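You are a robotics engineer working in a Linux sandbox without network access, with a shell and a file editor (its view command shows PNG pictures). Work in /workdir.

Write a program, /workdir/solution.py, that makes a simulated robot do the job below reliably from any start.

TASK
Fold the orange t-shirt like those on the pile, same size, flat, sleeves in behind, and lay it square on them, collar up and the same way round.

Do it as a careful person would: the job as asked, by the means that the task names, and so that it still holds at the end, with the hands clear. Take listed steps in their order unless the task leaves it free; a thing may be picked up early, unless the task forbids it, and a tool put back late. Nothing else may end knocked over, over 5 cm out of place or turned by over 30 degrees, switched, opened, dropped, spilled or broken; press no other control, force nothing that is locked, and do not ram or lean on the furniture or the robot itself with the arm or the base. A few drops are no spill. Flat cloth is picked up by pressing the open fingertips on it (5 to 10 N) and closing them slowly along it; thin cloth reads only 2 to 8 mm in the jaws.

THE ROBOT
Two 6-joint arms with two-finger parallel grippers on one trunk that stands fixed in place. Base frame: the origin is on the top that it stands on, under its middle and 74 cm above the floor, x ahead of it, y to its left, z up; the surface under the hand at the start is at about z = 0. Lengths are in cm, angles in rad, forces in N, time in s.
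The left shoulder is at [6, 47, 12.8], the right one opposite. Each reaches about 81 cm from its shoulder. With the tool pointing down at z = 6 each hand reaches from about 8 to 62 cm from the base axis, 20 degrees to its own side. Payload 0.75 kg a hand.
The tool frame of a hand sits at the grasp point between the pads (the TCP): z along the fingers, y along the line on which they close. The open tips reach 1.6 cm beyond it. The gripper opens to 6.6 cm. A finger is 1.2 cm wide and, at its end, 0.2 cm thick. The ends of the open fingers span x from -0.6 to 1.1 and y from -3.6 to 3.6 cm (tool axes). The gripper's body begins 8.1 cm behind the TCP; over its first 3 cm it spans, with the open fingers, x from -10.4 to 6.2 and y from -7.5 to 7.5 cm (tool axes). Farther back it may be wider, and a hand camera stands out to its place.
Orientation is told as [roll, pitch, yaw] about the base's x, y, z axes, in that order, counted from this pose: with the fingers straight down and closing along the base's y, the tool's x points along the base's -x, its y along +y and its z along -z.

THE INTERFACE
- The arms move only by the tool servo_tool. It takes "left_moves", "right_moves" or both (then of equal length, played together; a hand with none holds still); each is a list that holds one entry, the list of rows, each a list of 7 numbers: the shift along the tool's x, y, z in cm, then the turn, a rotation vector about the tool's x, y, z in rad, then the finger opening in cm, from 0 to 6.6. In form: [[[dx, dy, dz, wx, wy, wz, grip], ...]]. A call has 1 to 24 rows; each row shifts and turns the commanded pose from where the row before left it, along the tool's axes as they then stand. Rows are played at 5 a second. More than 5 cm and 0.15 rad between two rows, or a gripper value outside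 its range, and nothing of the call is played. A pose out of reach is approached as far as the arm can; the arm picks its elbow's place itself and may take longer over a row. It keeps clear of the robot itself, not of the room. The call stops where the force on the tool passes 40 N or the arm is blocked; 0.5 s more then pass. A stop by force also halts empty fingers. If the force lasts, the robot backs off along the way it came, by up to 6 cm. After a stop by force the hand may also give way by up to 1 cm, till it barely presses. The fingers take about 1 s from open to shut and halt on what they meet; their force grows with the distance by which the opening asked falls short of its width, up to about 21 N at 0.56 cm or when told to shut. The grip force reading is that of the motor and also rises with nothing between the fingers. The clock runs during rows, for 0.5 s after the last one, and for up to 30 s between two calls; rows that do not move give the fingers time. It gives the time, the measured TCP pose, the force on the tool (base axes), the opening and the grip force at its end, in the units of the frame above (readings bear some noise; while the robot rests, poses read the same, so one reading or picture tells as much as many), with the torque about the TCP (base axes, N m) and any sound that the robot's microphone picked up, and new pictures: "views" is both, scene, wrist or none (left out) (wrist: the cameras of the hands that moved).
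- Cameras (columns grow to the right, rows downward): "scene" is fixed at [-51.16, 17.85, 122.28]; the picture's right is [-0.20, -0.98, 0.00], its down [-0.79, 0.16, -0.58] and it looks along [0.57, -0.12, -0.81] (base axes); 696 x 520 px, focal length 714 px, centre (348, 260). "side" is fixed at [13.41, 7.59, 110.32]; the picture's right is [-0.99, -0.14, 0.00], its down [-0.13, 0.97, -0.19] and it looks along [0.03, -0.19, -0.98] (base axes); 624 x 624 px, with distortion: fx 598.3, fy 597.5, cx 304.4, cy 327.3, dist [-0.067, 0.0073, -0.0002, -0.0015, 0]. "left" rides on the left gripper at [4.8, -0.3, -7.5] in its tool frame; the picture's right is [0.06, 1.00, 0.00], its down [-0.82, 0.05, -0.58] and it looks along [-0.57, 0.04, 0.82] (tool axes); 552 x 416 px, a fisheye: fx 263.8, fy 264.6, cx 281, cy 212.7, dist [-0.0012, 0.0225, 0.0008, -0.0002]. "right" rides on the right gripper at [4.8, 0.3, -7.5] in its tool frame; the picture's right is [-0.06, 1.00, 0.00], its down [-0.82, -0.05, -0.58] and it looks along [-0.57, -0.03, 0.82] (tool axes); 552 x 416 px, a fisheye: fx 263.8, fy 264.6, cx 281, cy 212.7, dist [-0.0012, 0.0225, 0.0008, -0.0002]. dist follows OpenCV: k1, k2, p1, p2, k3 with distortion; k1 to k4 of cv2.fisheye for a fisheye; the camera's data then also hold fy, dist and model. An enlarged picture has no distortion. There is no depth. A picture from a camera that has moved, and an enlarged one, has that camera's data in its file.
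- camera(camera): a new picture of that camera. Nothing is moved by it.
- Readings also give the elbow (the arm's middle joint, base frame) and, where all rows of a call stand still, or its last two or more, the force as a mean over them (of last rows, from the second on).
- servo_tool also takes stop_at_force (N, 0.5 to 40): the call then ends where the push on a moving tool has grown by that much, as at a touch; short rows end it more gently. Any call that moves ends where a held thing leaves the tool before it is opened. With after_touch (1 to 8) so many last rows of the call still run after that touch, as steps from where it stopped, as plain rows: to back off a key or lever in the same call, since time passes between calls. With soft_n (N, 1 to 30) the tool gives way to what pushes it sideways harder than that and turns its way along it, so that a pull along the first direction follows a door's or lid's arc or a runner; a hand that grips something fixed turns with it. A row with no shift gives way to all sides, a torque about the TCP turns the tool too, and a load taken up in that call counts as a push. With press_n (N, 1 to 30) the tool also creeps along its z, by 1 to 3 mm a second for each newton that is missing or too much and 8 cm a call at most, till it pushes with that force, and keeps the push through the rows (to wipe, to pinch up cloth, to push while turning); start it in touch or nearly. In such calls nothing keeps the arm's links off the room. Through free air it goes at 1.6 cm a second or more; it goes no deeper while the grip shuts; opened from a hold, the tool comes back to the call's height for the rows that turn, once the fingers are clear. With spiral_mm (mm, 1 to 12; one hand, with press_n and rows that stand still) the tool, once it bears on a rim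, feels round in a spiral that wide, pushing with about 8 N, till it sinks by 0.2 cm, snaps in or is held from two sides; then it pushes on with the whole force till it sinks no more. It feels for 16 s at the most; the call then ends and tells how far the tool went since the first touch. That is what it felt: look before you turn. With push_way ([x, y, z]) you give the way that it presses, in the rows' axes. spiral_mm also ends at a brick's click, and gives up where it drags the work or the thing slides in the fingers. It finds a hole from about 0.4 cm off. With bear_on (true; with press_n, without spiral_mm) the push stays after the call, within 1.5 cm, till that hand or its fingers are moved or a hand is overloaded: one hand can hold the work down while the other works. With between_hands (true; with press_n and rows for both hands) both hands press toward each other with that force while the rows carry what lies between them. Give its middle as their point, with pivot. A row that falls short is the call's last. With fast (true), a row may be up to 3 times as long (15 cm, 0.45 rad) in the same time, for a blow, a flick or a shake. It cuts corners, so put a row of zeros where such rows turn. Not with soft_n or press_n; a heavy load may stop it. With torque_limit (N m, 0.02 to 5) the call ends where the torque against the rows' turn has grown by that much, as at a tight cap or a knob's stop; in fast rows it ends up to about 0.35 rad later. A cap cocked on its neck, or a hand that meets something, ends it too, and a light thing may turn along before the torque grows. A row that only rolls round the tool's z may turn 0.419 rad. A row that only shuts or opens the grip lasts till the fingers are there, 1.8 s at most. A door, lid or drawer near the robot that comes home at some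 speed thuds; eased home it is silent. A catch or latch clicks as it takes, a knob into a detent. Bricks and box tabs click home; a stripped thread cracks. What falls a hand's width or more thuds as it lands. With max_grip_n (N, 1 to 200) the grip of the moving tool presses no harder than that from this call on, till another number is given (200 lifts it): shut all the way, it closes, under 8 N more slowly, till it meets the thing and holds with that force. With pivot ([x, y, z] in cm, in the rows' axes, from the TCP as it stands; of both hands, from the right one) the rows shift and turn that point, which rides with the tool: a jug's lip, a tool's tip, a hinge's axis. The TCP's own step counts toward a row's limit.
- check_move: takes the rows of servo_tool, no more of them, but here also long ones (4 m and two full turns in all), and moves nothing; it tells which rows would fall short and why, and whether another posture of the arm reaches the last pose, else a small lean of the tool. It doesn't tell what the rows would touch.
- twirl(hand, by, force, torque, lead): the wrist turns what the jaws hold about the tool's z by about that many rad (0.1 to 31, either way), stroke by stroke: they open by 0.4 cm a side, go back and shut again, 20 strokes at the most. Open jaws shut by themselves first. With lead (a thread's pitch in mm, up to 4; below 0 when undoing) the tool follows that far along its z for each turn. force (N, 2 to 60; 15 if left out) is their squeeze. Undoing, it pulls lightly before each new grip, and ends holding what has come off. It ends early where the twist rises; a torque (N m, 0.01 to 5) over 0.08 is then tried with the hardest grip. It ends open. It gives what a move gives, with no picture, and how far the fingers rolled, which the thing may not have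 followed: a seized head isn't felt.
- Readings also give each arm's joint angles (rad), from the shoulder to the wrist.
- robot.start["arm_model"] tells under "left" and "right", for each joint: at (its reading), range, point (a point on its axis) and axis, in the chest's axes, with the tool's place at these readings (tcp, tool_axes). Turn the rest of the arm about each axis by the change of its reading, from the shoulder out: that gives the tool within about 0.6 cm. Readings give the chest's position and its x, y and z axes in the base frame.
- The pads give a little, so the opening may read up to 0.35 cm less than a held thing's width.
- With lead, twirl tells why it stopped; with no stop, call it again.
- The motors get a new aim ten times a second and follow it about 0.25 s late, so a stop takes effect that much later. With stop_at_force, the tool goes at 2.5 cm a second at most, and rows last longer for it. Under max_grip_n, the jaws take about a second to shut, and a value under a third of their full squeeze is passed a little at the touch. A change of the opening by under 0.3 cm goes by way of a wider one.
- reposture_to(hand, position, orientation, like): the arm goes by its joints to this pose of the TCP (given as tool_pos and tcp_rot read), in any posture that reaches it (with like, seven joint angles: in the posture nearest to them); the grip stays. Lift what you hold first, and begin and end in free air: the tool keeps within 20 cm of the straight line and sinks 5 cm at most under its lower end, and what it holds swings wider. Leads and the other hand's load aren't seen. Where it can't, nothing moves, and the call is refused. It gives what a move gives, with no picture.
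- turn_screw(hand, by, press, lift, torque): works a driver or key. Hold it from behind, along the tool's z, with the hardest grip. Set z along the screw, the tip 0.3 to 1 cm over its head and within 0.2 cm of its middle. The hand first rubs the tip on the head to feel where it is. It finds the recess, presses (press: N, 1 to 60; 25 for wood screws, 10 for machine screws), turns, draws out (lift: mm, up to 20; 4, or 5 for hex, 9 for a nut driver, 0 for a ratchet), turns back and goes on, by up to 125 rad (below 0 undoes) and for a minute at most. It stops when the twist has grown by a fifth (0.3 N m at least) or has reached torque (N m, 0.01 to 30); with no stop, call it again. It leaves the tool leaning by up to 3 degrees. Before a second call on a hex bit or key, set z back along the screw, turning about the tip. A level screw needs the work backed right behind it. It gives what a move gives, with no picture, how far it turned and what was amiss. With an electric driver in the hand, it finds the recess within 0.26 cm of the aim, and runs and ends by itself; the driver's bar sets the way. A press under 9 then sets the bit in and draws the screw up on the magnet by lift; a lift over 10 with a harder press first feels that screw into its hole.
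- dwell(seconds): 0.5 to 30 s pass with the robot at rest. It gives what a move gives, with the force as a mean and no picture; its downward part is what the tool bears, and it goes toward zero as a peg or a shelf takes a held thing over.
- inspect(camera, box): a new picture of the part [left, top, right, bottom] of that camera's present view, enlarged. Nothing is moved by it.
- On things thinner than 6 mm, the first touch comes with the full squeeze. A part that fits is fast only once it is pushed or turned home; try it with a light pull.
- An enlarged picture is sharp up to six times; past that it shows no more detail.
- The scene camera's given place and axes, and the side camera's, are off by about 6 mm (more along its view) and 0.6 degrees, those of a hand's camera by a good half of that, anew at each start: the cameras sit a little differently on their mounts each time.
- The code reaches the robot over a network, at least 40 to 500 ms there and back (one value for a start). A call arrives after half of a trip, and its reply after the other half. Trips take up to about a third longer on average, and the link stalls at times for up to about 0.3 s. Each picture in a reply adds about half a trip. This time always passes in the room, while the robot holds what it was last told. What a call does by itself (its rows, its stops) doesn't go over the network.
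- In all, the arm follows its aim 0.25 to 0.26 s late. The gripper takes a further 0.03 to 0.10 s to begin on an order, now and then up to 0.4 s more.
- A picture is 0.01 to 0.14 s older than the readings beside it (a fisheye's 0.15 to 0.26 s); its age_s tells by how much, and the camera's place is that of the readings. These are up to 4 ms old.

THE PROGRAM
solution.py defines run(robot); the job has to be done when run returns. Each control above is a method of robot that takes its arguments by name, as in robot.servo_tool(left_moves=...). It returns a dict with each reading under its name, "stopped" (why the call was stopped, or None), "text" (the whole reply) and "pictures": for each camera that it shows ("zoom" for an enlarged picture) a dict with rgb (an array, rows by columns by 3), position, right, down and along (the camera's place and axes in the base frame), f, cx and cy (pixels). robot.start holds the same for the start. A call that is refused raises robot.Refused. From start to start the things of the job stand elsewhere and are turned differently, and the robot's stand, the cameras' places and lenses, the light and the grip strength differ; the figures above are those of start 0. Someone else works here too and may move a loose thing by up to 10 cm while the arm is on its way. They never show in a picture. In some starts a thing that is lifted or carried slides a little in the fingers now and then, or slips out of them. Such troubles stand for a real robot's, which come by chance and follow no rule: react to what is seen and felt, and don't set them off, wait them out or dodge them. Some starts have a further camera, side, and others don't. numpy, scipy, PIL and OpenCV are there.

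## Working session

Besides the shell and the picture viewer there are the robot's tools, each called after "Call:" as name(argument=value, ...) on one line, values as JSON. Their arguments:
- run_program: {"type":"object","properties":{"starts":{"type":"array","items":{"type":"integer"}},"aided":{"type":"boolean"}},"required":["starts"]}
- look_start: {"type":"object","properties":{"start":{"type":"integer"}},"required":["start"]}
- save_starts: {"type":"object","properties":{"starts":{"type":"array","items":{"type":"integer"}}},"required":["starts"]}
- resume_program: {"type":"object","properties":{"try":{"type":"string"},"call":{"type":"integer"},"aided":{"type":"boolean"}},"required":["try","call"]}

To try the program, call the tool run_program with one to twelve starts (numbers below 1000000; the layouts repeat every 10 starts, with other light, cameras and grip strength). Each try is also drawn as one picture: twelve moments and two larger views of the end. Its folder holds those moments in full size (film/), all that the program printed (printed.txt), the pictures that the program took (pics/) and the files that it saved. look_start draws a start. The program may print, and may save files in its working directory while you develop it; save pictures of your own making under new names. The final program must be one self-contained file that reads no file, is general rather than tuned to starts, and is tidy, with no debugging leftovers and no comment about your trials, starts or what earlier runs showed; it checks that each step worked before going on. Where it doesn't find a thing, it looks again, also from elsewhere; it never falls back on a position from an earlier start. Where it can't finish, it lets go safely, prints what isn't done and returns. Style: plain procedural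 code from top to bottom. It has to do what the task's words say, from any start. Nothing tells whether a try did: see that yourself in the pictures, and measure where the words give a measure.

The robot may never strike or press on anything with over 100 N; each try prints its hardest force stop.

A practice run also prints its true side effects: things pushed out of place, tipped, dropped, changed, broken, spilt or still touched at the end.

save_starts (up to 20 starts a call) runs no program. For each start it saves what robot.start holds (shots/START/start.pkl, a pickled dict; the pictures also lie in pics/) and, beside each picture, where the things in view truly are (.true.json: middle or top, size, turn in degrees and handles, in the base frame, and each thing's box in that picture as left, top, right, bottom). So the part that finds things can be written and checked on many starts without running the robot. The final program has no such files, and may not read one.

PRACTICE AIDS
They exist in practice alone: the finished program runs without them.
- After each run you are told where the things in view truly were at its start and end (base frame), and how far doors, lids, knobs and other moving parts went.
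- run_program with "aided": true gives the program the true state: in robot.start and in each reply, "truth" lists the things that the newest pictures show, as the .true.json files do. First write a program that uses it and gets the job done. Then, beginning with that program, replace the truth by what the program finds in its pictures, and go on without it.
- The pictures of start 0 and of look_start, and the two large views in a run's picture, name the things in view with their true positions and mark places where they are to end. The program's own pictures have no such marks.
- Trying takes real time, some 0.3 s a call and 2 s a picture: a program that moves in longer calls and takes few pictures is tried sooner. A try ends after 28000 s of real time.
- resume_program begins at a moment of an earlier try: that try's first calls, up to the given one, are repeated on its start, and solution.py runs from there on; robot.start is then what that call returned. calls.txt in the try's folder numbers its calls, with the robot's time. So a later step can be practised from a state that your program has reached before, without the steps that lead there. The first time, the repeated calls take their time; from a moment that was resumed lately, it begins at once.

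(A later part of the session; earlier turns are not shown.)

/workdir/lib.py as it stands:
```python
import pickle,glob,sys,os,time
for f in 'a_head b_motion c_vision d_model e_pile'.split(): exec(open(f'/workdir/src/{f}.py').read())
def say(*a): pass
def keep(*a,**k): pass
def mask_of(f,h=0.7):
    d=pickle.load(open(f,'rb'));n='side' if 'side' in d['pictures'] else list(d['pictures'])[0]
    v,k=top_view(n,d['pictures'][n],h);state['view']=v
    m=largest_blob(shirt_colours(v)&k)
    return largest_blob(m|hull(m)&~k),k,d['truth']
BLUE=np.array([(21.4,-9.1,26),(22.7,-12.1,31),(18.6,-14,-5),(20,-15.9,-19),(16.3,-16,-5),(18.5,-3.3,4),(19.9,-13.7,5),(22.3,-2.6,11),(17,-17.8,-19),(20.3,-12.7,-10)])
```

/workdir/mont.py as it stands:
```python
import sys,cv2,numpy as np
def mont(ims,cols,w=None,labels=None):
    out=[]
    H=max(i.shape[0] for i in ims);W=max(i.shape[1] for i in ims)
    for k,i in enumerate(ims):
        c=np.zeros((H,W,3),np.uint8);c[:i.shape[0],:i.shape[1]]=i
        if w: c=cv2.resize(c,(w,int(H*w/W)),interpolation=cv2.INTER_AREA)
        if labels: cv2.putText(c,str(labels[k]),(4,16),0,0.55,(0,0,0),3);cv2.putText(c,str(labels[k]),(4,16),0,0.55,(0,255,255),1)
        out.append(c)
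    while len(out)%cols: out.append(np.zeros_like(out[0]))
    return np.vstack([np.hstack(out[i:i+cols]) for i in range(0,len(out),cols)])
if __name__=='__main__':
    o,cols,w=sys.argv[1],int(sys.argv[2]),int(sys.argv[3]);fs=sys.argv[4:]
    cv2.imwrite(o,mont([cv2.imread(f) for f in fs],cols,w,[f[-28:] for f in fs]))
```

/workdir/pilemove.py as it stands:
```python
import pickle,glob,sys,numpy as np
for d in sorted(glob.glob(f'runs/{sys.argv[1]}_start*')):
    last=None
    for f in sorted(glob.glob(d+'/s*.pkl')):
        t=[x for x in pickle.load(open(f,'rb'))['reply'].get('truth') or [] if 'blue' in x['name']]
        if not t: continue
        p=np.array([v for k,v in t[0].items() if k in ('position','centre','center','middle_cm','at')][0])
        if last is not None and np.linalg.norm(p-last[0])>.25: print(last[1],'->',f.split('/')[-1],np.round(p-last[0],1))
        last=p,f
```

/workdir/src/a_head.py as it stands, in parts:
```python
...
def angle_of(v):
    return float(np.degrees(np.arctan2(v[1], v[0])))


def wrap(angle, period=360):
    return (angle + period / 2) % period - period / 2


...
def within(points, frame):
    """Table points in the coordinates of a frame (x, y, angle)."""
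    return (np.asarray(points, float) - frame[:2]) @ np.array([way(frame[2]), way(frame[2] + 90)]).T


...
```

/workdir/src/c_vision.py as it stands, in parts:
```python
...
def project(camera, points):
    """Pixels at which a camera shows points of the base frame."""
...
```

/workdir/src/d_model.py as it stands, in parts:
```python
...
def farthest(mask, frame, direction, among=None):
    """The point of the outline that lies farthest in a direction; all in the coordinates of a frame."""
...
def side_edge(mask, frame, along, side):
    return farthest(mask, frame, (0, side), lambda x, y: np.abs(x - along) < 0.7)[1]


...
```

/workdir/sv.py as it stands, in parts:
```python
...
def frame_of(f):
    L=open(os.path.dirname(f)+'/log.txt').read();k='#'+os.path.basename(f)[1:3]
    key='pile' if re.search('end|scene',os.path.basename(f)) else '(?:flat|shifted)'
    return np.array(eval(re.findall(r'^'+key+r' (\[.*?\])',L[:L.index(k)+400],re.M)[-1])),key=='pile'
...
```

```bash
cd /workdir; BOX="(-25,25,-13,13)" python3 sv.py 12 6 runs/014_start*/s*_zstrip.pkl && BOX="(-25,25,-14,14)" OUT=v/b.png python3 sv.py 10 6.7 runs/014_start*/s*_zhalf.pkl;  BOX="(-18,16,-15,15)" OUT=v/c.png python3 sv.py 5 11 runs/014_start*/s*_zend.pkl; python3 -c "
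import cv2,numpy as np
a,b=cv2.imread('v/a.png'),cv2.imread('v/b.png');w=max(a.shape[1],b.shape[1]);cv2.imwrite('v/a.png',np.vstack([np.pad(x,((0,0),(0,w-x.shape[1]),(0,0))) for x in (a,b)]))"; for n in 0 1 2 22 23 3 4 5 6 7 8 9; do echo "== $n"; grep -h -E "^(variant|strip|half|end|held|SETB)|crease" runs/014_start$n/log.txt | cut -c1-150; done
```

```text
== 0
variant 1 11 36
strip [19.5, 19.4, 19.4, 19.4, 19.4, 19.1, 18.5, 18.1, 17.8, 17.7, 17.5] [-0.0, -0.1, -0.2, -0.2, -0.3, -0.3, -0.3, -0.5, -0.7, -1.0, -1.2]
pinched at [18.1, -7.6] [19.3, 5.2] crease -0.8
half [43.1, 13.7, -22.6] 22.5 20.8 fill 88.2
held at [-9.5, 4.9] [-7.7, -6.0]
end [-1.4, -0.5] -1.0 21.5 19.3 fill 91.6 edges [[-1.9, -0.3], [0.8, 0.8]]
== 1
variant -1 11 36
strip [18.6, 19.5, 19.9, 19.7, 19.2, 18.8, 18.3, 17.7, 17.1, 16.8, 16.6] [-1.2, -1.1, -1.2, -1.2, -1.1, -1.0, -1.0, -1.0, -1.1, -1.1, -1.2]
pinched at [-20.4, -6.9] [-19.6, 7.2] crease -2.0
half [24.4, 21.5, -24.0] 22.6 19.7 fill 90.7
SETBACK the shirt did not fold in half neatly Traceback (most recent call last):
== 2
variant 1 11 36
SETBACK the shirt did not open out on its front Traceback (most recent call last):
strip [15.4, 18.6, 18.8, 17.6, 17.1, 17.1, 17.3, 18.2, 19.4, 19.8, 17.3] [-2.3, -1.2, -0.9, -1.4, -1.3, -1.0, -1.1, -0.7, -0.1, 0.2, -1.0]
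pinched at [16.6, -7.4] [14.8, 5.6] crease -3.5
half [46.4, 2.7, -21.5] 20.2 22.5 fill 80.5
held at [-8.6, 5.7] [-7.2, -4.8]
end [-0.3, 0.2] 12.4 20.9 22.9 fill 80.4 edges [[-0.7, 2.5], [0.4, 1.9]]
SETBACK the fold came loose on the way to the pile Traceback (most recent call last):
== 22
variant -1 13 30
strip [18.5, 19.1, 19.5, 19.7, 19.6, 19.2, 18.6, 17.8, 17.3, 17.0, 16.9] [-0.3, -0.0, -0.1, -0.3, -0.3, -0.3, -0.4, -0.5, -0.5, -0.5, -0.4]
pinched at [-18.9, -8.7] [-19.3, 6.2] crease -2.3
half [25.2, 19.3, -29.6] 22.5 20.5 fill 85.8
held at [10.1, 6.1] [9.2, -6.5]
end [-2.3, 0.9] -10.9 23.1 22.6 fill 81.4 edges [[-1.7, 2.3], [2.8, 1.5]]
SETBACK the fold came loose on the way to the pile Traceback (most recent call last):
== 23
variant 1 13 30
strip [18.7, 19.0, 19.4, 19.6, 19.7, 19.4, 19.0, 18.6, 18.2, 18.1, 17.9] [-0.6, -0.5, -0.7, -0.7, -0.9, -1.0, -1.1, -1.0, -1.1, -1.2, -1.3]
pinched at [17.8, -7.1] [18.9, 6.7] crease -1.4
half [43.6, 4.0, -25.9] 23.4 20.5 fill 87.7
held at [-9.9, 6.7] [-10.0, -6.3]
end [-1.4, -0.1] 0.4 22.6 20.0 fill 88.3 edges [[-1.5, 0.5], [1.3, 0.6]]
== 3
variant -1 11 36
strip [18.9, 18.5, 18.6, 18.9, 18.9, 18.8, 18.7, 18.2, 17.7, 17.3, 17.0] [-1.4, -0.5, -0.1, -0.1, -0.1, -0.2, -0.3, -0.6, -0.7, -0.9, -1.1]
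pinched at [-18.8, -9.0] [-19.6, 5.7] crease -2.0
half [24.0, 18.8, -35.1] 24.0 19.9 fill 85.8
held at [9.5, 5.1] [10.1, -5.6]
end [-1.3, -0.6] -12.9 23.7 24.8 fill 77.8 edges [[0.2, 1.8], [3.0, 3.4]]
SETBACK the fold came loose on the way to the pile Traceback (most recent call last):
== 4
variant -1 13 30
strip [17.9, 19.2, 20.3, 20.8, 20.5, 20.1, 19.4, 18.5, 18.1, 17.9, 17.5] [-2.1, -1.7, -1.5, -1.5, -1.5, -1.4, -1.5, -1.7, -1.7, -2.0, -2.1]
SETBACK the sides did not fold straight Traceback (most recent call last):
== 5
variant -1 11 36
strip [18.9, 18.7, 19.5, 20.3, 20.0, 19.4, 18.8, 17.8, 17.7, 17.8, 17.8] [-1.1, -1.3, -1.1, -0.8, -0.7, -0.8, -0.8, -1.0, -0.9, -0.8, -0.6]
pinched at [-21.6, -7.6] [-19.5, 7.1] crease -3.5
half [24.0, 19.8, -14.3] 23.6 22.0 fill 84.0
held at [9.8, 4.6] [10.0, -5.9]
end [-1.3, 0.9] 6.5 24.6 23.2 fill 81.0 edges [[-0.6, 3.4], [2.1, 1.6]]
SETBACK the fold came loose on the way to the pile Traceback (most recent call last):
== 6
variant -1 13 30
strip [18.5, 19.6, 20.4, 20.5, 20.3, 19.8, 19.0, 18.1, 17.4, 16.9, 16.2] [-1.1, -1.1, -1.3, -1.2, -1.2, -1.1, -1.2, -1.3, -1.4, -1.6, -1.6]
pinched at [-20.4, -7.3] [-19.7, 7.0] crease -2.6
half [24.1, 20.9, -28.0] 22.4 20.0 fill 86.1
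held at [8.6, 6.6] [9.4, -6.6]
end [-2.6, -0.4] 3.2 24.0 22.1 fill 85.8 edges [[-1.6, 1.5], [3.1, 2.1]]
SETBACK the fold came loose on the way to the pile Traceback (most recent call last):
== 7
variant 1 11 36
strip [18.6, 18.4, 18.9, 19.5, 19.5, 19.3, 19.0, 17.9, 18.3, 18.3, 18.6] [0.1, 0.1, -0.2, -0.6, -1.0, -1.5, -1.8, -2.3, -2.1, -2.0, -2.4]
SETBACK the sides did not fold straight Traceback (most recent call last):
== 8
variant 1 13 30
strip [18.3, 18.4, 18.7, 19.2, 19.1, 18.9, 18.8, 18.4, 17.9, 17.8, 17.8] [-1.4, -1.3, -1.0, -0.9, -0.8, -0.7, -0.6, -0.7, -0.8, -0.7, -0.6]
pinched at [18.3, -7.2] [16.9, 6.4] crease -1.7
half [42.2, 4.3, -22.4] 21.8 19.9 fill 89.2
held at [-8.7, 6.6] [-7.7, -6.3]
end [-1.5, 1.3] -7.2 20.2 20.8 fill 91.4 edges [[-2.3, 2.3], [0.9, 0.3]]
SETBACK the fold came loose on the way to the pile Traceback (most recent call last):
== 9
variant 1 13 30
strip [16.7, 17.5, 18.3, 18.8, 18.9, 18.5, 18.0, 17.7, 17.4, 17.3, 17.2] [-1.7, -1.2, -0.7, -0.4, -0.3, -0.2, -0.3, -0.4, -0.5, -0.7, -0.9]
pinched at [17.9, -7.3] [18.2, 5.0] crease -1.2
half [42.3, 9.2, -25.0] 22.1 21.0 fill 83.9
held at [-8.9, 5.9] [-8.0, -6.8]
end [-3.5, -0.7] -2.5 20.1 19.8 fill 90.5 edges [[-4.6, -0.1], [2.3, 1.4]]
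SETBACK the fold came loose on the way to the pile Traceback (most recent call last):
```

View /workdir/v/a.png

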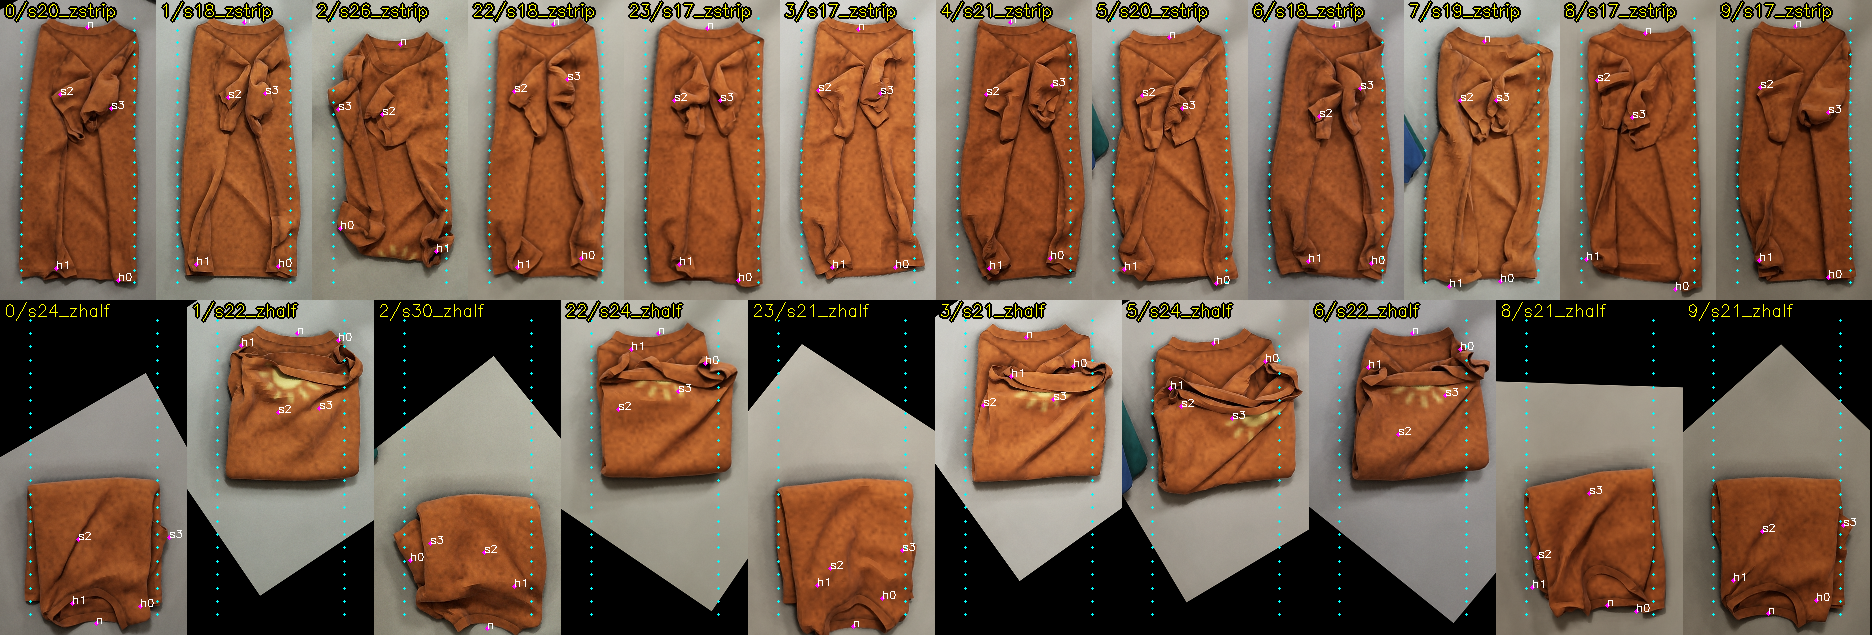

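View /workdir/v/c.png

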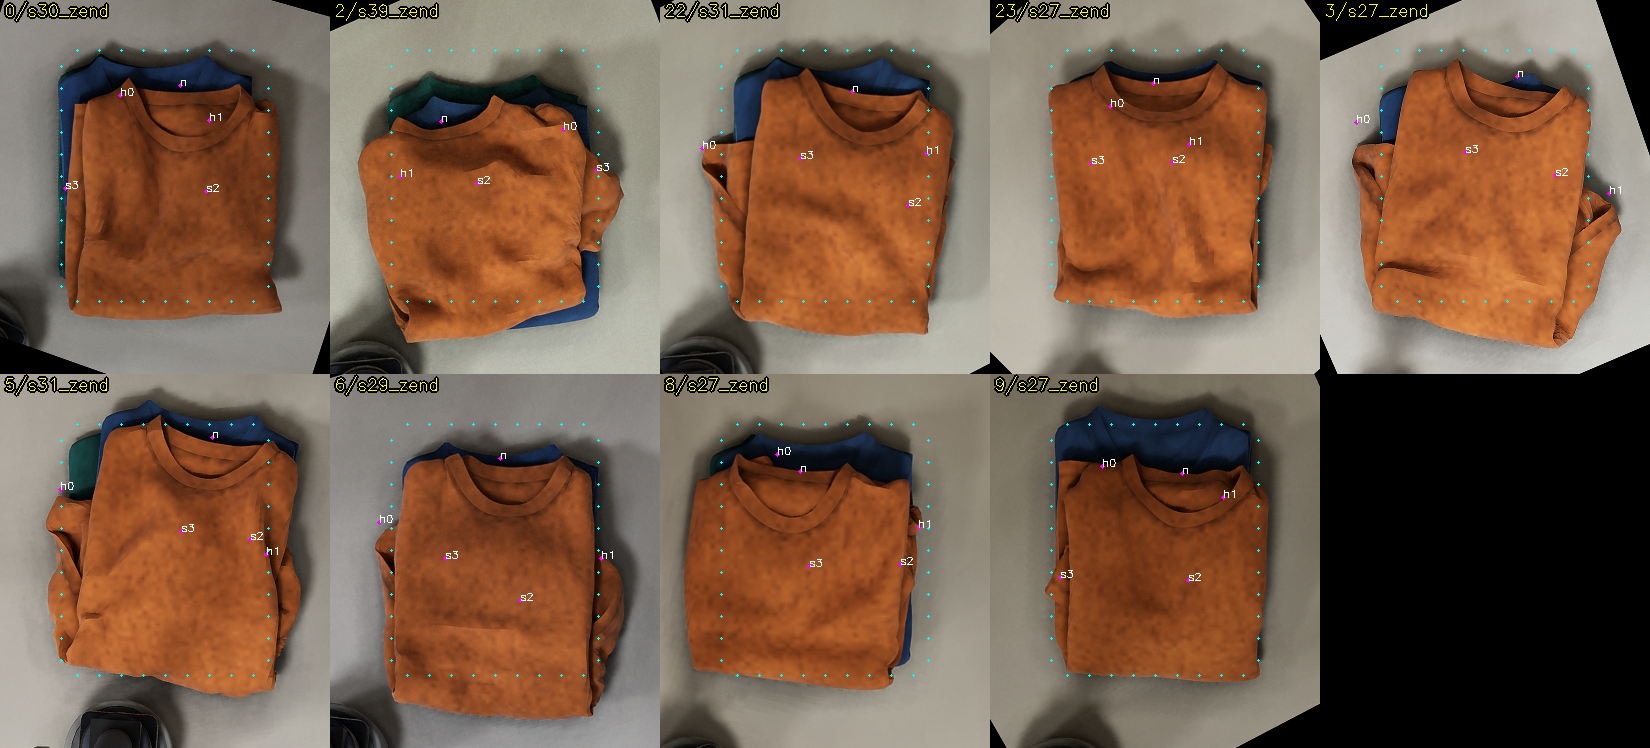

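```bash
cd /workdir && python3 pilemove.py 014 | cut -c1-220; python3 tv.py 5 4 runs/014_start2/s*_{dragged,diag,rect,start,flat}.pkl; BOX="(-28,3,-15,13)" OUT=v/b.png python3 sv.py 4 12 runs/014_start{0,23,8,9}/s*_over.pkl runs/014_start{0,23,8,9}/s*_zhalf.pkl; grep -v "^  \[" runs/014_start2/log.txt | head -42 | cut -c1-150; for n in 0 1 22 23 3 4 5 6 7 8 9; do echo $n $(grep -h -E "^(follow)" runs/014_start$n/log.txt | cut -c7-60); done
```

```text
runs/014_start0/s27_follow.pkl -> s28_follow.pkl [0.4 1.  0. ]
runs/014_start2/s11_hover.pkl -> s12_dragged.pkl [-2.3  0.2  0. ]
runs/014_start5/s14_hover.pkl -> s15_side.pkl [ 1.1 -1.8  0. ]
runs/014_start5/s27_follow.pkl -> s28_follow.pkl [1.8 0.4 0. ]
runs/014_start7/s13_hover.pkl -> s14_side.pkl [ 0.1 -0.4  0. ]
runs/014_start8/s24_follow.pkl -> s25_follow.pkl [ 0.3 -0.5  0. ]
runs/014_start9/s24_follow.pkl -> s25_follow.pkl [2.8 0.3 0. ]
variant 1 11 36
#00 pile [[12.9, 20.7, 0.1], [9.5, 26.5, 0.1], [7.3, 30.1, 0.5], [17.8, 14.1, 0.1]] [11.1, 32.9, 0.1] 7.3
pile [17.9, -14.0, -5.9] 21.8 18.0
#01 start [[12.9, 20.7, 0.1], [9.5, 26.5, 0.1], [7.3, 30.1, 0.5], [17.8, 14.1, 0.1]] [11.1, 32.9, 0.1] 7.3
#02 hover [[12.9, 20.7, 0.1], [9.5, 26.5, 0.1], [7.3, 30.1, 0.5], [17.8, 14.1, 0.1]] [11.1, 32.9, 0.1] 7.3
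shift left [1.0, 0.4] mismatch 4.3 of 114.7
#03 dragged [[49.8, 13.2, 0.2], [39.7, -2.3, 0.4], [40.9, 5.2, 0.1], [46.9, 37.7, 1.6]] [44.9, 22.9, 1.5] 5.3
#04 hover [[49.8, 13.2, 0.2], [39.7, -2.3, 0.4], [40.9, 5.2, 0.1], [46.9, 37.7, 1.6]] [44.9, 22.9, 1.5] 5.2
shift right [0.4, 1.0] mismatch 1.2 of 108.7
span 46.4
#05 diag [[45.1, 8.0, 0.6], [30.0, -16.6, 5.6], [50.0, 1.2, 0.1], [30.4, 30.8, 1.5]] [45.0, 24.9, 0.2] 6.7
hem [50.0, 15.3, 20.0] 37.4
cuff [29.4, 9.1, 45.5] 21.5
cuff [29.4, 9.1, 45.5] 21.5
#06 hover [[44.9, 9.7, 0.6], [35.2, -9.6, 0.2], [50.1, 1.8, 0.1], [30.2, 31.0, 1.4]] [44.9, 26.0, 0.2] 4.6
shift right [0.4, 1.8] mismatch 2.7 of 116.7
span 39.1
#07 rect [[37.0, 13.1, 0.2], [45.6, -5.1, 0.3], [33.6, -12.3, 1.0], [28.8, 28.8, 0.1]] [31.9, 10.1, 0.6] 5.4
hem [43.2, 7.0, 14.0] 60.2
SETBACK the shirt did not open out on its front Traceback (most recent call last):
  File "solution.py", line 1013, in run
    shirt = shake_out()
  File "solution.py", line 758, in shake_out
    raise Setback("the shirt did not open out on its front")
<run_path>.Setback: the shirt did not open out on its front

#08 start [[37.0, 13.1, 0.2], [45.6, -5.1, 0.3], [33.6, -12.3, 1.0], [28.8, 28.8, 0.1]] [31.9, 10.1, 0.6] 5.4
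#09 hover [[37.0, 13.1, 0.2], [45.6, -5.1, 0.3], [33.6, -12.3, 1.0], [28.8, 28.8, 0.1]] [31.9, 10.1, 0.6] 5.4
shift left [1.4, 0.0] mismatch 10.4 of 122.0
#10 more [[37.0, 13.1, 0.2], [45.6, -5.1, 0.3], [33.6, -12.3, 1.0], [28.8, 28.8, 0.1]] [31.9, 10.1, 0.6] 5.4
#11 hover [[37.0, 13.1, 0.2], [45.6, -5.1, 0.3], [33.6, -12.3, 1.0], [28.8, 28.8, 0.1]] [31.9, 10.1, 0.6] 5.4
shift left [1.4, 0.0] mismatch 12.0 of 124.3
#12 dragged [[36.9, 3.6, 0.2], [42.6, 21.1, 0.1], [49.1, 36.1, 1.3], [47.1, 0.1, 1.6]] [50.5, 19.8, 0.4] 5.2
#13 hover [[36.9, 3.6, 0.2], [42.6, 21.1, 0.1], [49.0, 36.2, 1.2], [47.1, 0.1, 1.6]] [50.6, 19.8, 0.4] 5.1
shift right [0.4, 0.4] mismatch 1.6 of 121.1
span 41.3
#14 diag [[46.1, -0.8, 0.2], [49.0, 27.3, 0.5], [31.6, 25.7, 0.5], [31.2, -14.0, 6.7]] [35.7, 7.5, 1.2] 7.0
hem [50.5, 11.1, 0.0] 10.6
#15 rect [[46.0, -0.8, 0.2], [48.9, 27.2, 0.5], [29.6, 30.5, 2.2], [30.2, -15.8, 2.9]] [36.0, 7.5, 0.6] 3.8
#16 more [[46.0, -0.8, 0.2], [48.9, 27.2, 0.5], [29.6, 30.5, 2.2], [30.2, -15.8, 2.9]] [36.0, 7.5, 0.6] 3.8
hem [50.4, 10.7, -2.0] 4.5
#17 follow [[46.0, -0.8, 0.2], [48.9, 27.2, 0.5], [29.6, 30.5, 2.2], [30.2, -15.8, 2.9]] [36.0, 7.5, 0.6] 3.8
0 [0.2, 0.1, 0.6] 8.3 4.6 0.0 [-0.1, -0.1, -0.3] 17.4 11.0 0.0 [0.1, 0.5, -1.3] 8.3 9.0 6.0
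1 [0.2, 0.1, 0.3] 8.0 5.0 0.0
22 [0.1, 0.1, 0.1] 15.5 10.4 0.0 [-0.0, 0.1, -0.2] 17.2 12.0 0.1 [-0.4, -0.3, 3.5] 3.6 4.3 0.2
23 [0.1, 0.1, 1.1] 16.0 10.9 0.0 [-0.1, 0.0, -0.4] 18.1 12.3 0.0 [-0.2, 1.8, 2.0] 0.0 2.2 0.0
3 [0.1, 0.0, -0.3] 15.9 10.9 0.1 [-0.1, 0.1, 0.1] 17.8 12.1 0.0 [-1.3, -1.1, 0.4] 1.6 1.3 0.0
4 [0.0, 0.0, -0.5] 14.5 10.6 0.1
5 [0.2, 0.0, 0.5] 9.2 5.2 0.0 [0.9, -1.6, -10.8] 15.7 85.4 39.8 [-0.9, 2.8, 0.3] 0.8 6.4 6.4
6 [0.1, 0.1, -0.4] 12.5 7.7 0.2 [0.1, 0.0, 0.4] 18.6 11.6 0.0 [-3.3, 0.2, 1.5] 0.0 5.2 0.0
7 [0.3, -0.0, -1.4] 8.7 4.9 0.0
8 [-0.1, -0.0, 0.6] 17.9 12.4 0.0 [-0.1, -0.0, 0.6] 17.2 12.0 0.0 [-0.7, 2.0, -9.1] 4.6 19.1 0.8
9 [0.1, 0.1, -0.7] 13.8 7.9 0.0 [0.0, 0.0, -0.3] 19.0 12.6 0.1 [2.1, 0.3, -0.7] 9.0 38.5 34.9
```

View /workdir/v/a.png

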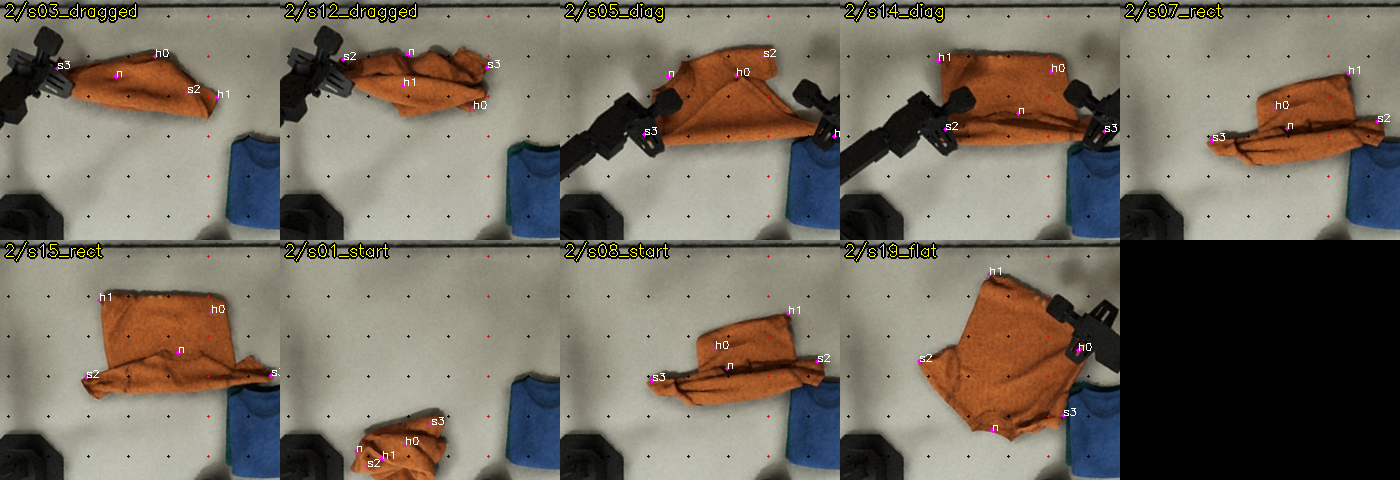

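View /workdir/v/b.png

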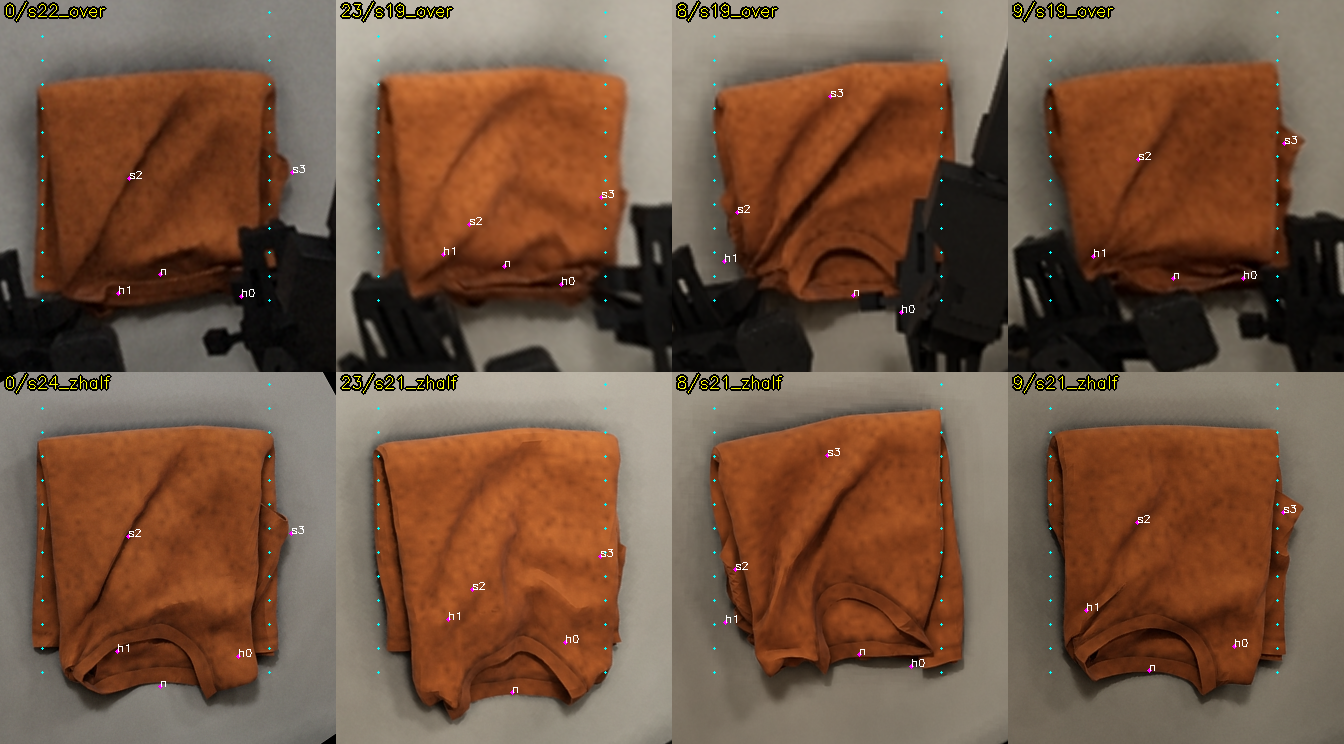

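```bash
cd /workdir && grep -h "^flat" runs/014_start*/log.txt | awk '{print $NF}' | tr '\n' ' '; cat > judge.py <<'E'
"""judge.py NNN : truth-based numbers for strips and ends"""
from lib import *
import sv
for d in sorted(glob.glob(f'runs/{sys.argv[1]}_start*')):
    out=[d[14:]]
    for f in sorted(glob.glob(d+'/s*_zstrip.pkl'))[-1:]:
        g=sorted(x for x in glob.glob(d+'/s*_side.pkl') if x<f)[-1];m,k,t=mask_of(g);fr,_=sv.frame_of(f)
        mid=np.mean([side_edge(m,fr,13,s) for s in(1,-1)]);tips=np.array([farthest(m,fr,(1,0),lambda x,y:s*(y-mid)>1.5) for s in(1,-1)])
        out+=['neck-mid',np.round([within(t['neck'][:2],fr)[1]-mid],1),'tips',np.round(tips[:,1]-mid,1)]
    for f in sorted(glob.glob(d+'/s*_end.pkl')):
        D=pickle.load(open(f,'rb'));t=D['truth'];n=int(d[14:])
        if not t: continue
        b=[x for x in D['reply']['truth'] if 'blue' in x['name']];fr=BLUE[n%10]*1.
        if b: fr=np.array([*b[0]['centre'][:2],b[0]['turn']+90]) if 'turn' in b[0] else np.array([*b[0]['centre'][:2],[v for k,v in b[0].items() if 'yaw' in k or 'turn' in k][0]+90])
        c=within(np.array(t['corners'])[:,:2],fr);e=[c[1]-c[0],c[2]-c[1]];e.sort(key=lambda v:-abs(v[0]))
        out+=['\n    end c',np.round(c.mean(0),1),'size',np.round(np.linalg.norm(e,axis=1),1),'ang',round(wrap(angle_of(e[0]),180)),'neck',np.round(within(t['neck'][:2],fr),1),'top',t['top_z'],'pile',np.round(fr-BLUE[n%10],1) if b else '?']
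    print(*out)
E
python3 judge.py 014; grep -A7 "^#24 follow" runs/014_start9/log.txt | cut -c1-140;  grep -A5 "^#24 follow" runs/014_start{8,23}/log.txt | cut -c18-160; grep -A5 "^#27 follow" runs/014_start0/log.txt | cut -c1-140
```

```text
36.6 47.5 208.7 56.8 48.3 45.2 50.0 85.0 78.0 78.3 77.0 72.1 0 neck-mid [-0.3] tips [ 5.5 -4.8] 
    end c [-2.8 -1.2] size [19.4 19.3] ang 3 neck [ 7.4 -2.2] top 7.8 pile [0.4 1.  0. ]
1 neck-mid [-0.6] tips [ 4.7 -5.6]
2 neck-mid [-0.7] tips [ 4.5 -5.3] 
    end c [-1.4  2.5] size [17.5 16.4] ang 5 neck [7.7 4.4] top 9.5 pile [-2.4  0.1  4. ]
22 neck-mid [-0.9] tips [ 5.  -5.3] 
    end c [-3.2 -1.1] size [19.7 17. ] ang -6 neck [ 7.6 -2.6] top 7.8 pile [0.1 0.  0. ]
23 neck-mid [0.3] tips [ 5.6 -4.7] 
    end c [-2.   0.3] size [19.9 19. ] ang -2 neck [8.4 0.1] top 8.5 pile [0. 0. 0.]
3 neck-mid [1.] tips [ 5.6 -4.8] 
    end c [-2.1 -0.3] size [22.7 15.7] ang -6 neck [ 9.  -2.9] top 7.8 pile [0. 0. 0.]
4 neck-mid [2.7] tips [ 7.3 -3. ]
5 neck-mid [0.7] tips [ 6.3 -4.2] 
    end c [-3.5 -0.5] size [20.4 16.7] ang 3 neck [ 7.4 -1.4] top 8.2 pile [ 3.2 -1.6 -9. ]
6 neck-mid [0.3] tips [ 5.4 -5.3] 
    end c [-3.4  0.2] size [22. 18.] ang 2 neck [ 8.3 -0.5] top 7.5 pile [0. 0. 0.]
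7 neck-mid [1.9] tips [ 6.  -3.7]
8 neck-mid [-0.7] tips [ 3.3 -6.7] 
    end c [-2.9  2. ] size [18.1 19.2] ang -7 neck [6.8 2.5] top 8.9 pile [ 0.3 -0.5  1. ]
9 neck-mid [0.6] tips [ 5.8 -4.6] 
    end c [-4.4 -0.7] size [18.9 16.6] ang 6 neck [ 4.3 -3.2] top 8.3 pile [ 2.8  0.3 -1. ]
#24 follow [[45.0, 11.7, 10.9], [45.2, 1.1, 11.0], [42.4, 6.3, 21.6], [47.1, 15.5, 23.1]] [47.8, 6.1, 11.0] 31.5
follow [0.0, 0.0, -0.3] 19.0 12.6 0.1
  [2050s 202.1] l [10.5, -4.6, 5.6, -100.8, -31.6, -15.9, 0.0] err [1.3, -0.1, -0.1] F [2.6, -2.8, 8.6] gap 0.6
  [2050s 202.1] r [9.2, -18.5, 5.6, 79.2, -20.3, 43.0, 0.0] err [0.9, 0.3, 0.3] F [1.4, -7.9, 17.6] gap 0.8
  [2097s 204.5] l [13.4, -3.2, 12.0, -100.8, -31.6, -15.9, 3.5] err [0.2, 0.3, -2.2] F [0.0, 1.3, -3.3] gap 3.5
  [2097s 204.5] r [10.9, -22.1, 12.0, 79.2, -20.3, 43.0, 3.5] err [-0.1, -0.2, -1.0] F [-0.6, 0.5, -4.8] gap 3.5
  [2107s 208.3] l [27.0, 54.0, 26.0, 18.4, 0.0, 0.0, 3.5] err [-0.3, -0.2, -0.7] F [-4.3, -1.1, -4.7] gap 3.5
  [2107s 208.3] r [30.0, -38.0, 26.0, 20.6, 0.0, 0.0, 3.5] err [-0.4, 0.2, -0.7] F [-5.5, -1.7, -5.3] gap 3.5
og.txt:#24 follow [[46.6, 12.8, 4.7], [42.7, -2.4, 14.2], [42.8, -0.4, 19.4], [41.4, 7.5, 19.4]] [44.7, 5.9, 11.1] 31.2
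og.txt-follow [-0.1, -0.0, 0.6] 17.2 12.0 0.0
og.txt-  [2136s 191.5] l [9.3, -7.9, 5.6, -108.4, -33.4, -11.6, 0.0] err [1.9, -0.1, 0.4] F [5.9, -5.7, 13.5] gap 0.7
og.txt-  [2136s 191.5] r [5.1, -20.8, 5.6, 71.6, -14.4, 45.3, 0.0] err [0.8, 0.1, -0.2] F [3.8, 0.9, 5.3] gap 0.7
og.txt-  [2168s 193.4] l [12.3, -6.8, 12.0, -108.4, -33.4, -11.6, 3.5] err [0.3, 0.5, -2.6] F [-0.2, -0.9, -4.3] gap 3.5
og.txt-  [2168s 193.4] r [6.3, -24.7, 12.0, 71.6, -14.4, 45.3, 3.5] err [0.2, -0.6, -1.0] F [-0.4, -0.9, -4.3] gap 3.5

log.txt:#24 follow [[44.2, 11.6, 12.2], [44.5, 4.6, 15.4], [41.7, 6.3, 17.9], [46.2, 13.4, 18.9]] [47.2, 6.8, 11.8] 34.0
log.txt-follow [-0.1, 0.0, -0.4] 18.1 12.3 0.0
log.txt-  [2137s 207.7] l [13.5, -7.2, 7.7, -108.4, -33.4, -11.6, 0.0] err [0.4, -0.1, -0.1] F [1.0, -1.2, 2.7] gap 0.6
log.txt-  [2137s 207.7] r [9.3, -17.8, 7.7, 71.6, -14.4, 45.3, 0.0] err [0.2, -0.0, 0.3] F [1.4, 0.3, 4.4] gap 0.6
log.txt-  [2150s 208.9] l [11.6, -6.6, 5.6, -108.4, -33.4, -11.6, 0.0] err [1.3, -0.3, 0.2] F [4.5, -7.5, 8.9] gap 0.6
log.txt-  [2150s 208.9] r [7.4, -17.1, 5.6, 71.6, -14.4, 45.3, 0.0] err [0.3, 0.1, 0.5] F [2.0, 1.3, 2.4] gap 0.6
#27 follow [[45.4, 12.1, 11.2], [46.5, 4.0, 13.1], [44.6, 5.2, 21.6], [48.7, 16.8, 21.4]] [48.8, 6.0, 11.1] 31.8
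follow [-0.1, -0.1, -0.3] 17.4 11.0 0.0
  [1807s 170.3] l [9.3, -9.4, 5.6, -63.4, -12.7, -37.2, 0.0] err [1.4, 0.1, -0.0] F [2.4, 1.5, 7.4] gap 0.7
  [1807s 170.3] r [16.2, -20.4, 5.6, 116.6, -44.9, 27.2, 0.0] err [1.1, 0.3, 0.2] F [6.9, 1.4, 14.3] gap 0.7
  [1873s 172.3] l [10.4, -6.1, 12.0, -63.4, -12.7, -37.2, 3.5] err [0.1, 0.4, -2.4] F [-0.2, 0.1, -4.0] gap 3.5
  [1873s 172.3] r [19.9, -22.6, 12.0, 116.6, -44.9, 27.2, 3.5] err [-0.1, -0.1, -1.2] F [-0.5, -0.9, -4.9] gap 3.5
```

```bash
cd /workdir && python3 - <<'E'
import pickle,glob,cv2,numpy as np
from lib import *
ims=[]
for n in (0,23,8,9,6):
    d=pickle.load(open(glob.glob(f'runs/014_start{n}/s*_hang.pkl')[0],'rb'));c=d['pictures']['scene']
    u,v=project(c,[44,8,18]).astype(int);ims.append(cv2.resize(cv2.getRectSubPix(c['rgb'][...,::-1].copy(),(170,170),(float(u),float(v))),None,fx=2,fy=2,interpolation=cv2.INTER_CUBIC))
cv2.imwrite('v/a.png',np.hstack(ims))
E
```

```text
(no output)
```

View /workdir/v/a.png

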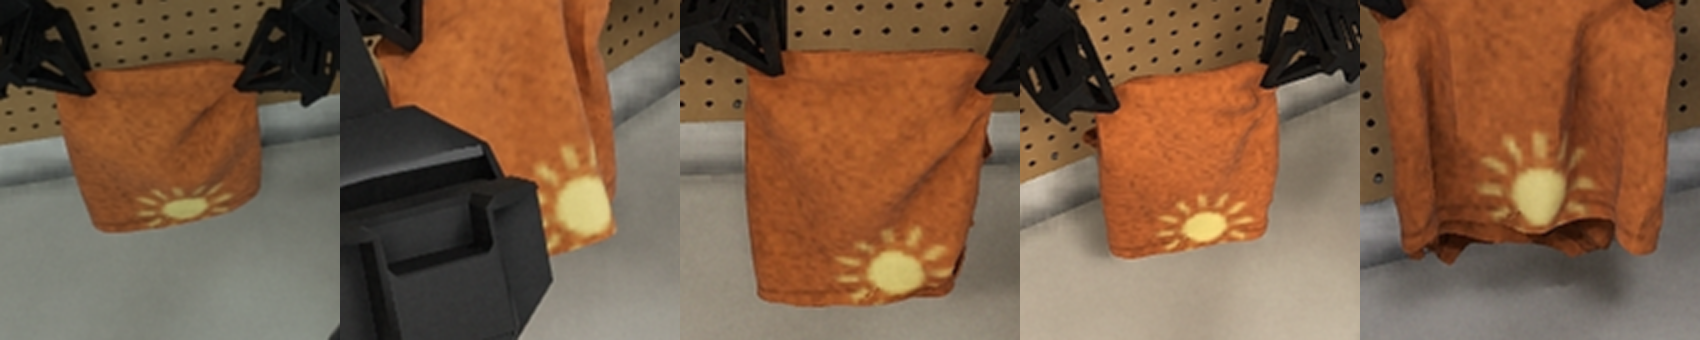

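```bash
cd /workdir && for n in 4 7 6 0 1 5 9 23; do echo == $n; grep -h -E "^(places|flat|shifted|#.. more)|line" runs/014_start$n/log.txt | grep -v File| sed 's/more.*/more/' | cut -c1-130; done; BOX="(-25,25,-26,26)" python3 sv.py 6 6 runs/014_start{4,7,6}/s*_{flat,side}.pkl
```

```text
== 4
#01 more
#09 more
places [31.0, 11.5, 144.0] [31.0, 11.5, 144.0]
flat [32.3, 11.4, 143.8] 50.0
pinched at [5.9, 16.5] [-19.4, 15.8] line 8.8
shifted [32.1, 10.7, 144.6] 33.0 [7.1, 8.1, 8.8, 8.9, 8.7, 8.6, 8.1, 7.6, 7.3, 7.0, 6.8]
pinched at [6.1, -18.3] line -9.3
shifted [32.4, 11.0, 145.2] [-15.3, -14.3, -13.3, -11.9, -10.9, -10.6, -10.4, -10.4, -10.3, -10.5, -10.7]
#18 more
pinched at [-16.9, -14.4] line -9.3
shifted [32.4, 11.1, 145.9] [-11.0, -11.3, -11.6, -11.9, -11.8, -11.4, -11.1, -10.9, -10.8, -10.9, -10.9]
== 7
#06 more
#09 more
places [32.5, 25.5, 150.0] [32.5, 18.5, 158.0]
flat [32.9, 25.5, 149.3] 78.3
pinched at [5.9, 18.2] [-19.1, 17.5] line 8.7
shifted [31.8, 17.8, 158.3] 56.9 [10.0, 9.5, 9.3, 9.0, 8.3, 7.9, 7.5, 6.7, 7.1, 7.3, 7.3]
pinched at [6.0, -19.6] line -9.2
shifted [31.6, 17.6, 159.9] [-12.5, -12.5, -12.4, -12.2, -11.9, -11.9, -11.6, -11.3, -11.2, -11.0, -11.5]
pinched at [-16.8, -11.3] line -8.0
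shifted [31.7, 17.8, 160.3] [-9.2, -9.1, -9.7, -10.4, -10.7, -11.1, -11.2, -11.2, -11.2, -11.2, -11.7]
== 6
#06 more
places [30.0, 15.0, 150.0] [30.0, 15.0, 150.0]
flat [31.2, 14.6, 147.7] 78.0
pinched at [5.9, 16.5] [-19.2, 15.9] line 8.6
shifted [30.7, 13.6, 150.9] 43.0 [8.3, 8.7, 8.9, 9.0, 8.9, 8.7, 8.2, 7.8, 7.3, 7.0, 6.6]
pinched at [5.9, -17.9] line -9.1
shifted [31.1, 14.3, 151.5] [-14.6, -13.4, -12.0, -10.9, -10.7, -10.6, -10.3, -10.0, -9.9, -10.0, -9.7]
pinched at [-16.9, -13.7] line -8.8
shifted [31.1, 14.3, 151.6] [-10.3, -11.0, -11.5, -11.4, -11.3, -11.0, -10.7, -10.3, -10.1, -10.0, -9.7]
#28 more
== 0
#08 more
places [31.0, 18.5, 154.0] [31.0, 18.5, 154.0]
#12 more
flat [31.0, 18.3, 154.5] 36.6
pinched at [5.9, 18.1] [-19.2, 16.5] line 8.8
#15 more
shifted [31.0, 17.6, 156.6] 27.3 [9.8, 9.6, 9.5, 9.5, 9.3, 9.1, 8.9, 8.4, 8.2, 7.9, 7.5]
pinched at [6.0, -20.1] line -9.1
shifted [31.1, 17.8, 158.2] [-10.8, -10.7, -10.6, -10.4, -10.4, -10.1, -9.6, -9.5, -9.5, -9.8, -10.0]
pinched at [-16.9, -9.8] line -8.2
shifted [31.2, 18.0, 158.9] [-9.8, -9.8, -9.9, -9.9, -10.0, -9.9, -9.5, -9.5, -9.6, -9.8, -10.0]
== 1
#08 more
places [32.0, 17.5, 156.0] [32.0, 17.5, 156.0]
flat [32.4, 16.9, 155.2] 47.5
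pinched at [6.0, 16.2] [-20.3, 15.1] line 8.8
shifted [32.3, 16.2, 155.7] 23.3 [8.2, 8.7, 8.8, 8.6, 8.5, 8.4, 8.0, 7.8, 7.7, 7.7, 7.7]
pinched at [6.0, -17.9] line -9.3
shifted [32.3, 16.3, 158.2] [-13.9, -11.8, -10.4, -10.1, -10.1, -9.6, -9.5, -9.3, -9.2, -9.3, -9.5]
pinched at [-16.7, -12.8] line -9.1
shifted [32.3, 16.3, 158.1] [-10.5, -10.8, -11.1, -11.0, -10.7, -10.4, -10.1, -9.8, -9.6, -9.5, -9.5]
== 5
#01 more
#09 more
#10 more
places [32.0, 23.0, 148.0] [32.5, 18.0, 158.0]
flat [31.8, 20.4, 150.0] 85.0
pinched at [5.8, 15.4] [-18.3, 14.8] line 8.7
shifted [31.4, 15.0, 161.9] 38.7 [8.6, 7.9, 8.7, 9.3, 9.2, 8.8, 8.5, 8.1, 7.9, 8.0, 8.3]
pinched at [6.1, -20.8] line -9.1
shifted [31.5, 15.3, 161.2] [-13.0, -12.6, -12.0, -11.7, -11.2, -10.7, -10.3, -9.9, -9.5, -9.5, -9.4]
pinched at [-16.7, -11.9] line -8.8
shifted [31.5, 15.4, 160.8] [-10.5, -10.7, -10.9, -11.0, -10.7, -10.5, -10.2, -9.9, -9.7, -9.7, -9.5]
#30 more
== 9
places [30.0, 15.5, 150.0] [30.0, 15.5, 150.0]
flat [30.2, 13.5, 152.2] 72.1
pinched at [5.9, 16.6] [-18.6, 15.4] line 8.6
shifted [30.3, 13.0, 153.8] 29.0 [6.6, 7.5, 8.4, 9.0, 9.1, 9.0, 8.6, 8.4, 8.2, 7.9, 7.7]
pinched at [6.0, -18.6] line -8.8
shifted [30.5, 13.3, 154.3] [-11.3, -10.8, -10.5, -10.1, -9.8, -9.6, -9.4, -9.3, -9.3, -9.5, -9.7]
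pinched at [-16.9, -10.3] line -9.1
shifted [30.7, 13.7, 155.7] [-10.0, -9.9, -9.8, -9.8, -9.7, -9.5, -9.3, -9.2, -9.2, -9.4, -9.5]
== 23
places [31.0, 11.5, 146.0] [31.0, 11.5, 146.0]
flat [31.3, 10.3, 146.1] 48.3
pinched at [5.7, 17.3] [-20.0, 16.7] line 8.8
shifted [31.3, 9.7, 148.3] 32.6 [8.8, 9.0, 9.1, 9.1, 9.0, 8.7, 8.4, 8.2, 8.0, 7.8, 7.6]
pinched at [6.0, -17.7] line -9.1
shifted [31.3, 9.7, 149.7] [-12.3, -11.9, -11.7, -11.5, -11.1, -10.9, -10.7, -10.3, -10.1, -10.1, -10.2]
pinched at [-16.9, -11.5] line -8.7
shifted [31.5, 10.0, 150.8] [-9.9, -10.0, -10.3, -10.6, -10.7, -10.7, -10.6, -10.3, -10.2, -10.2, -10.2]
```

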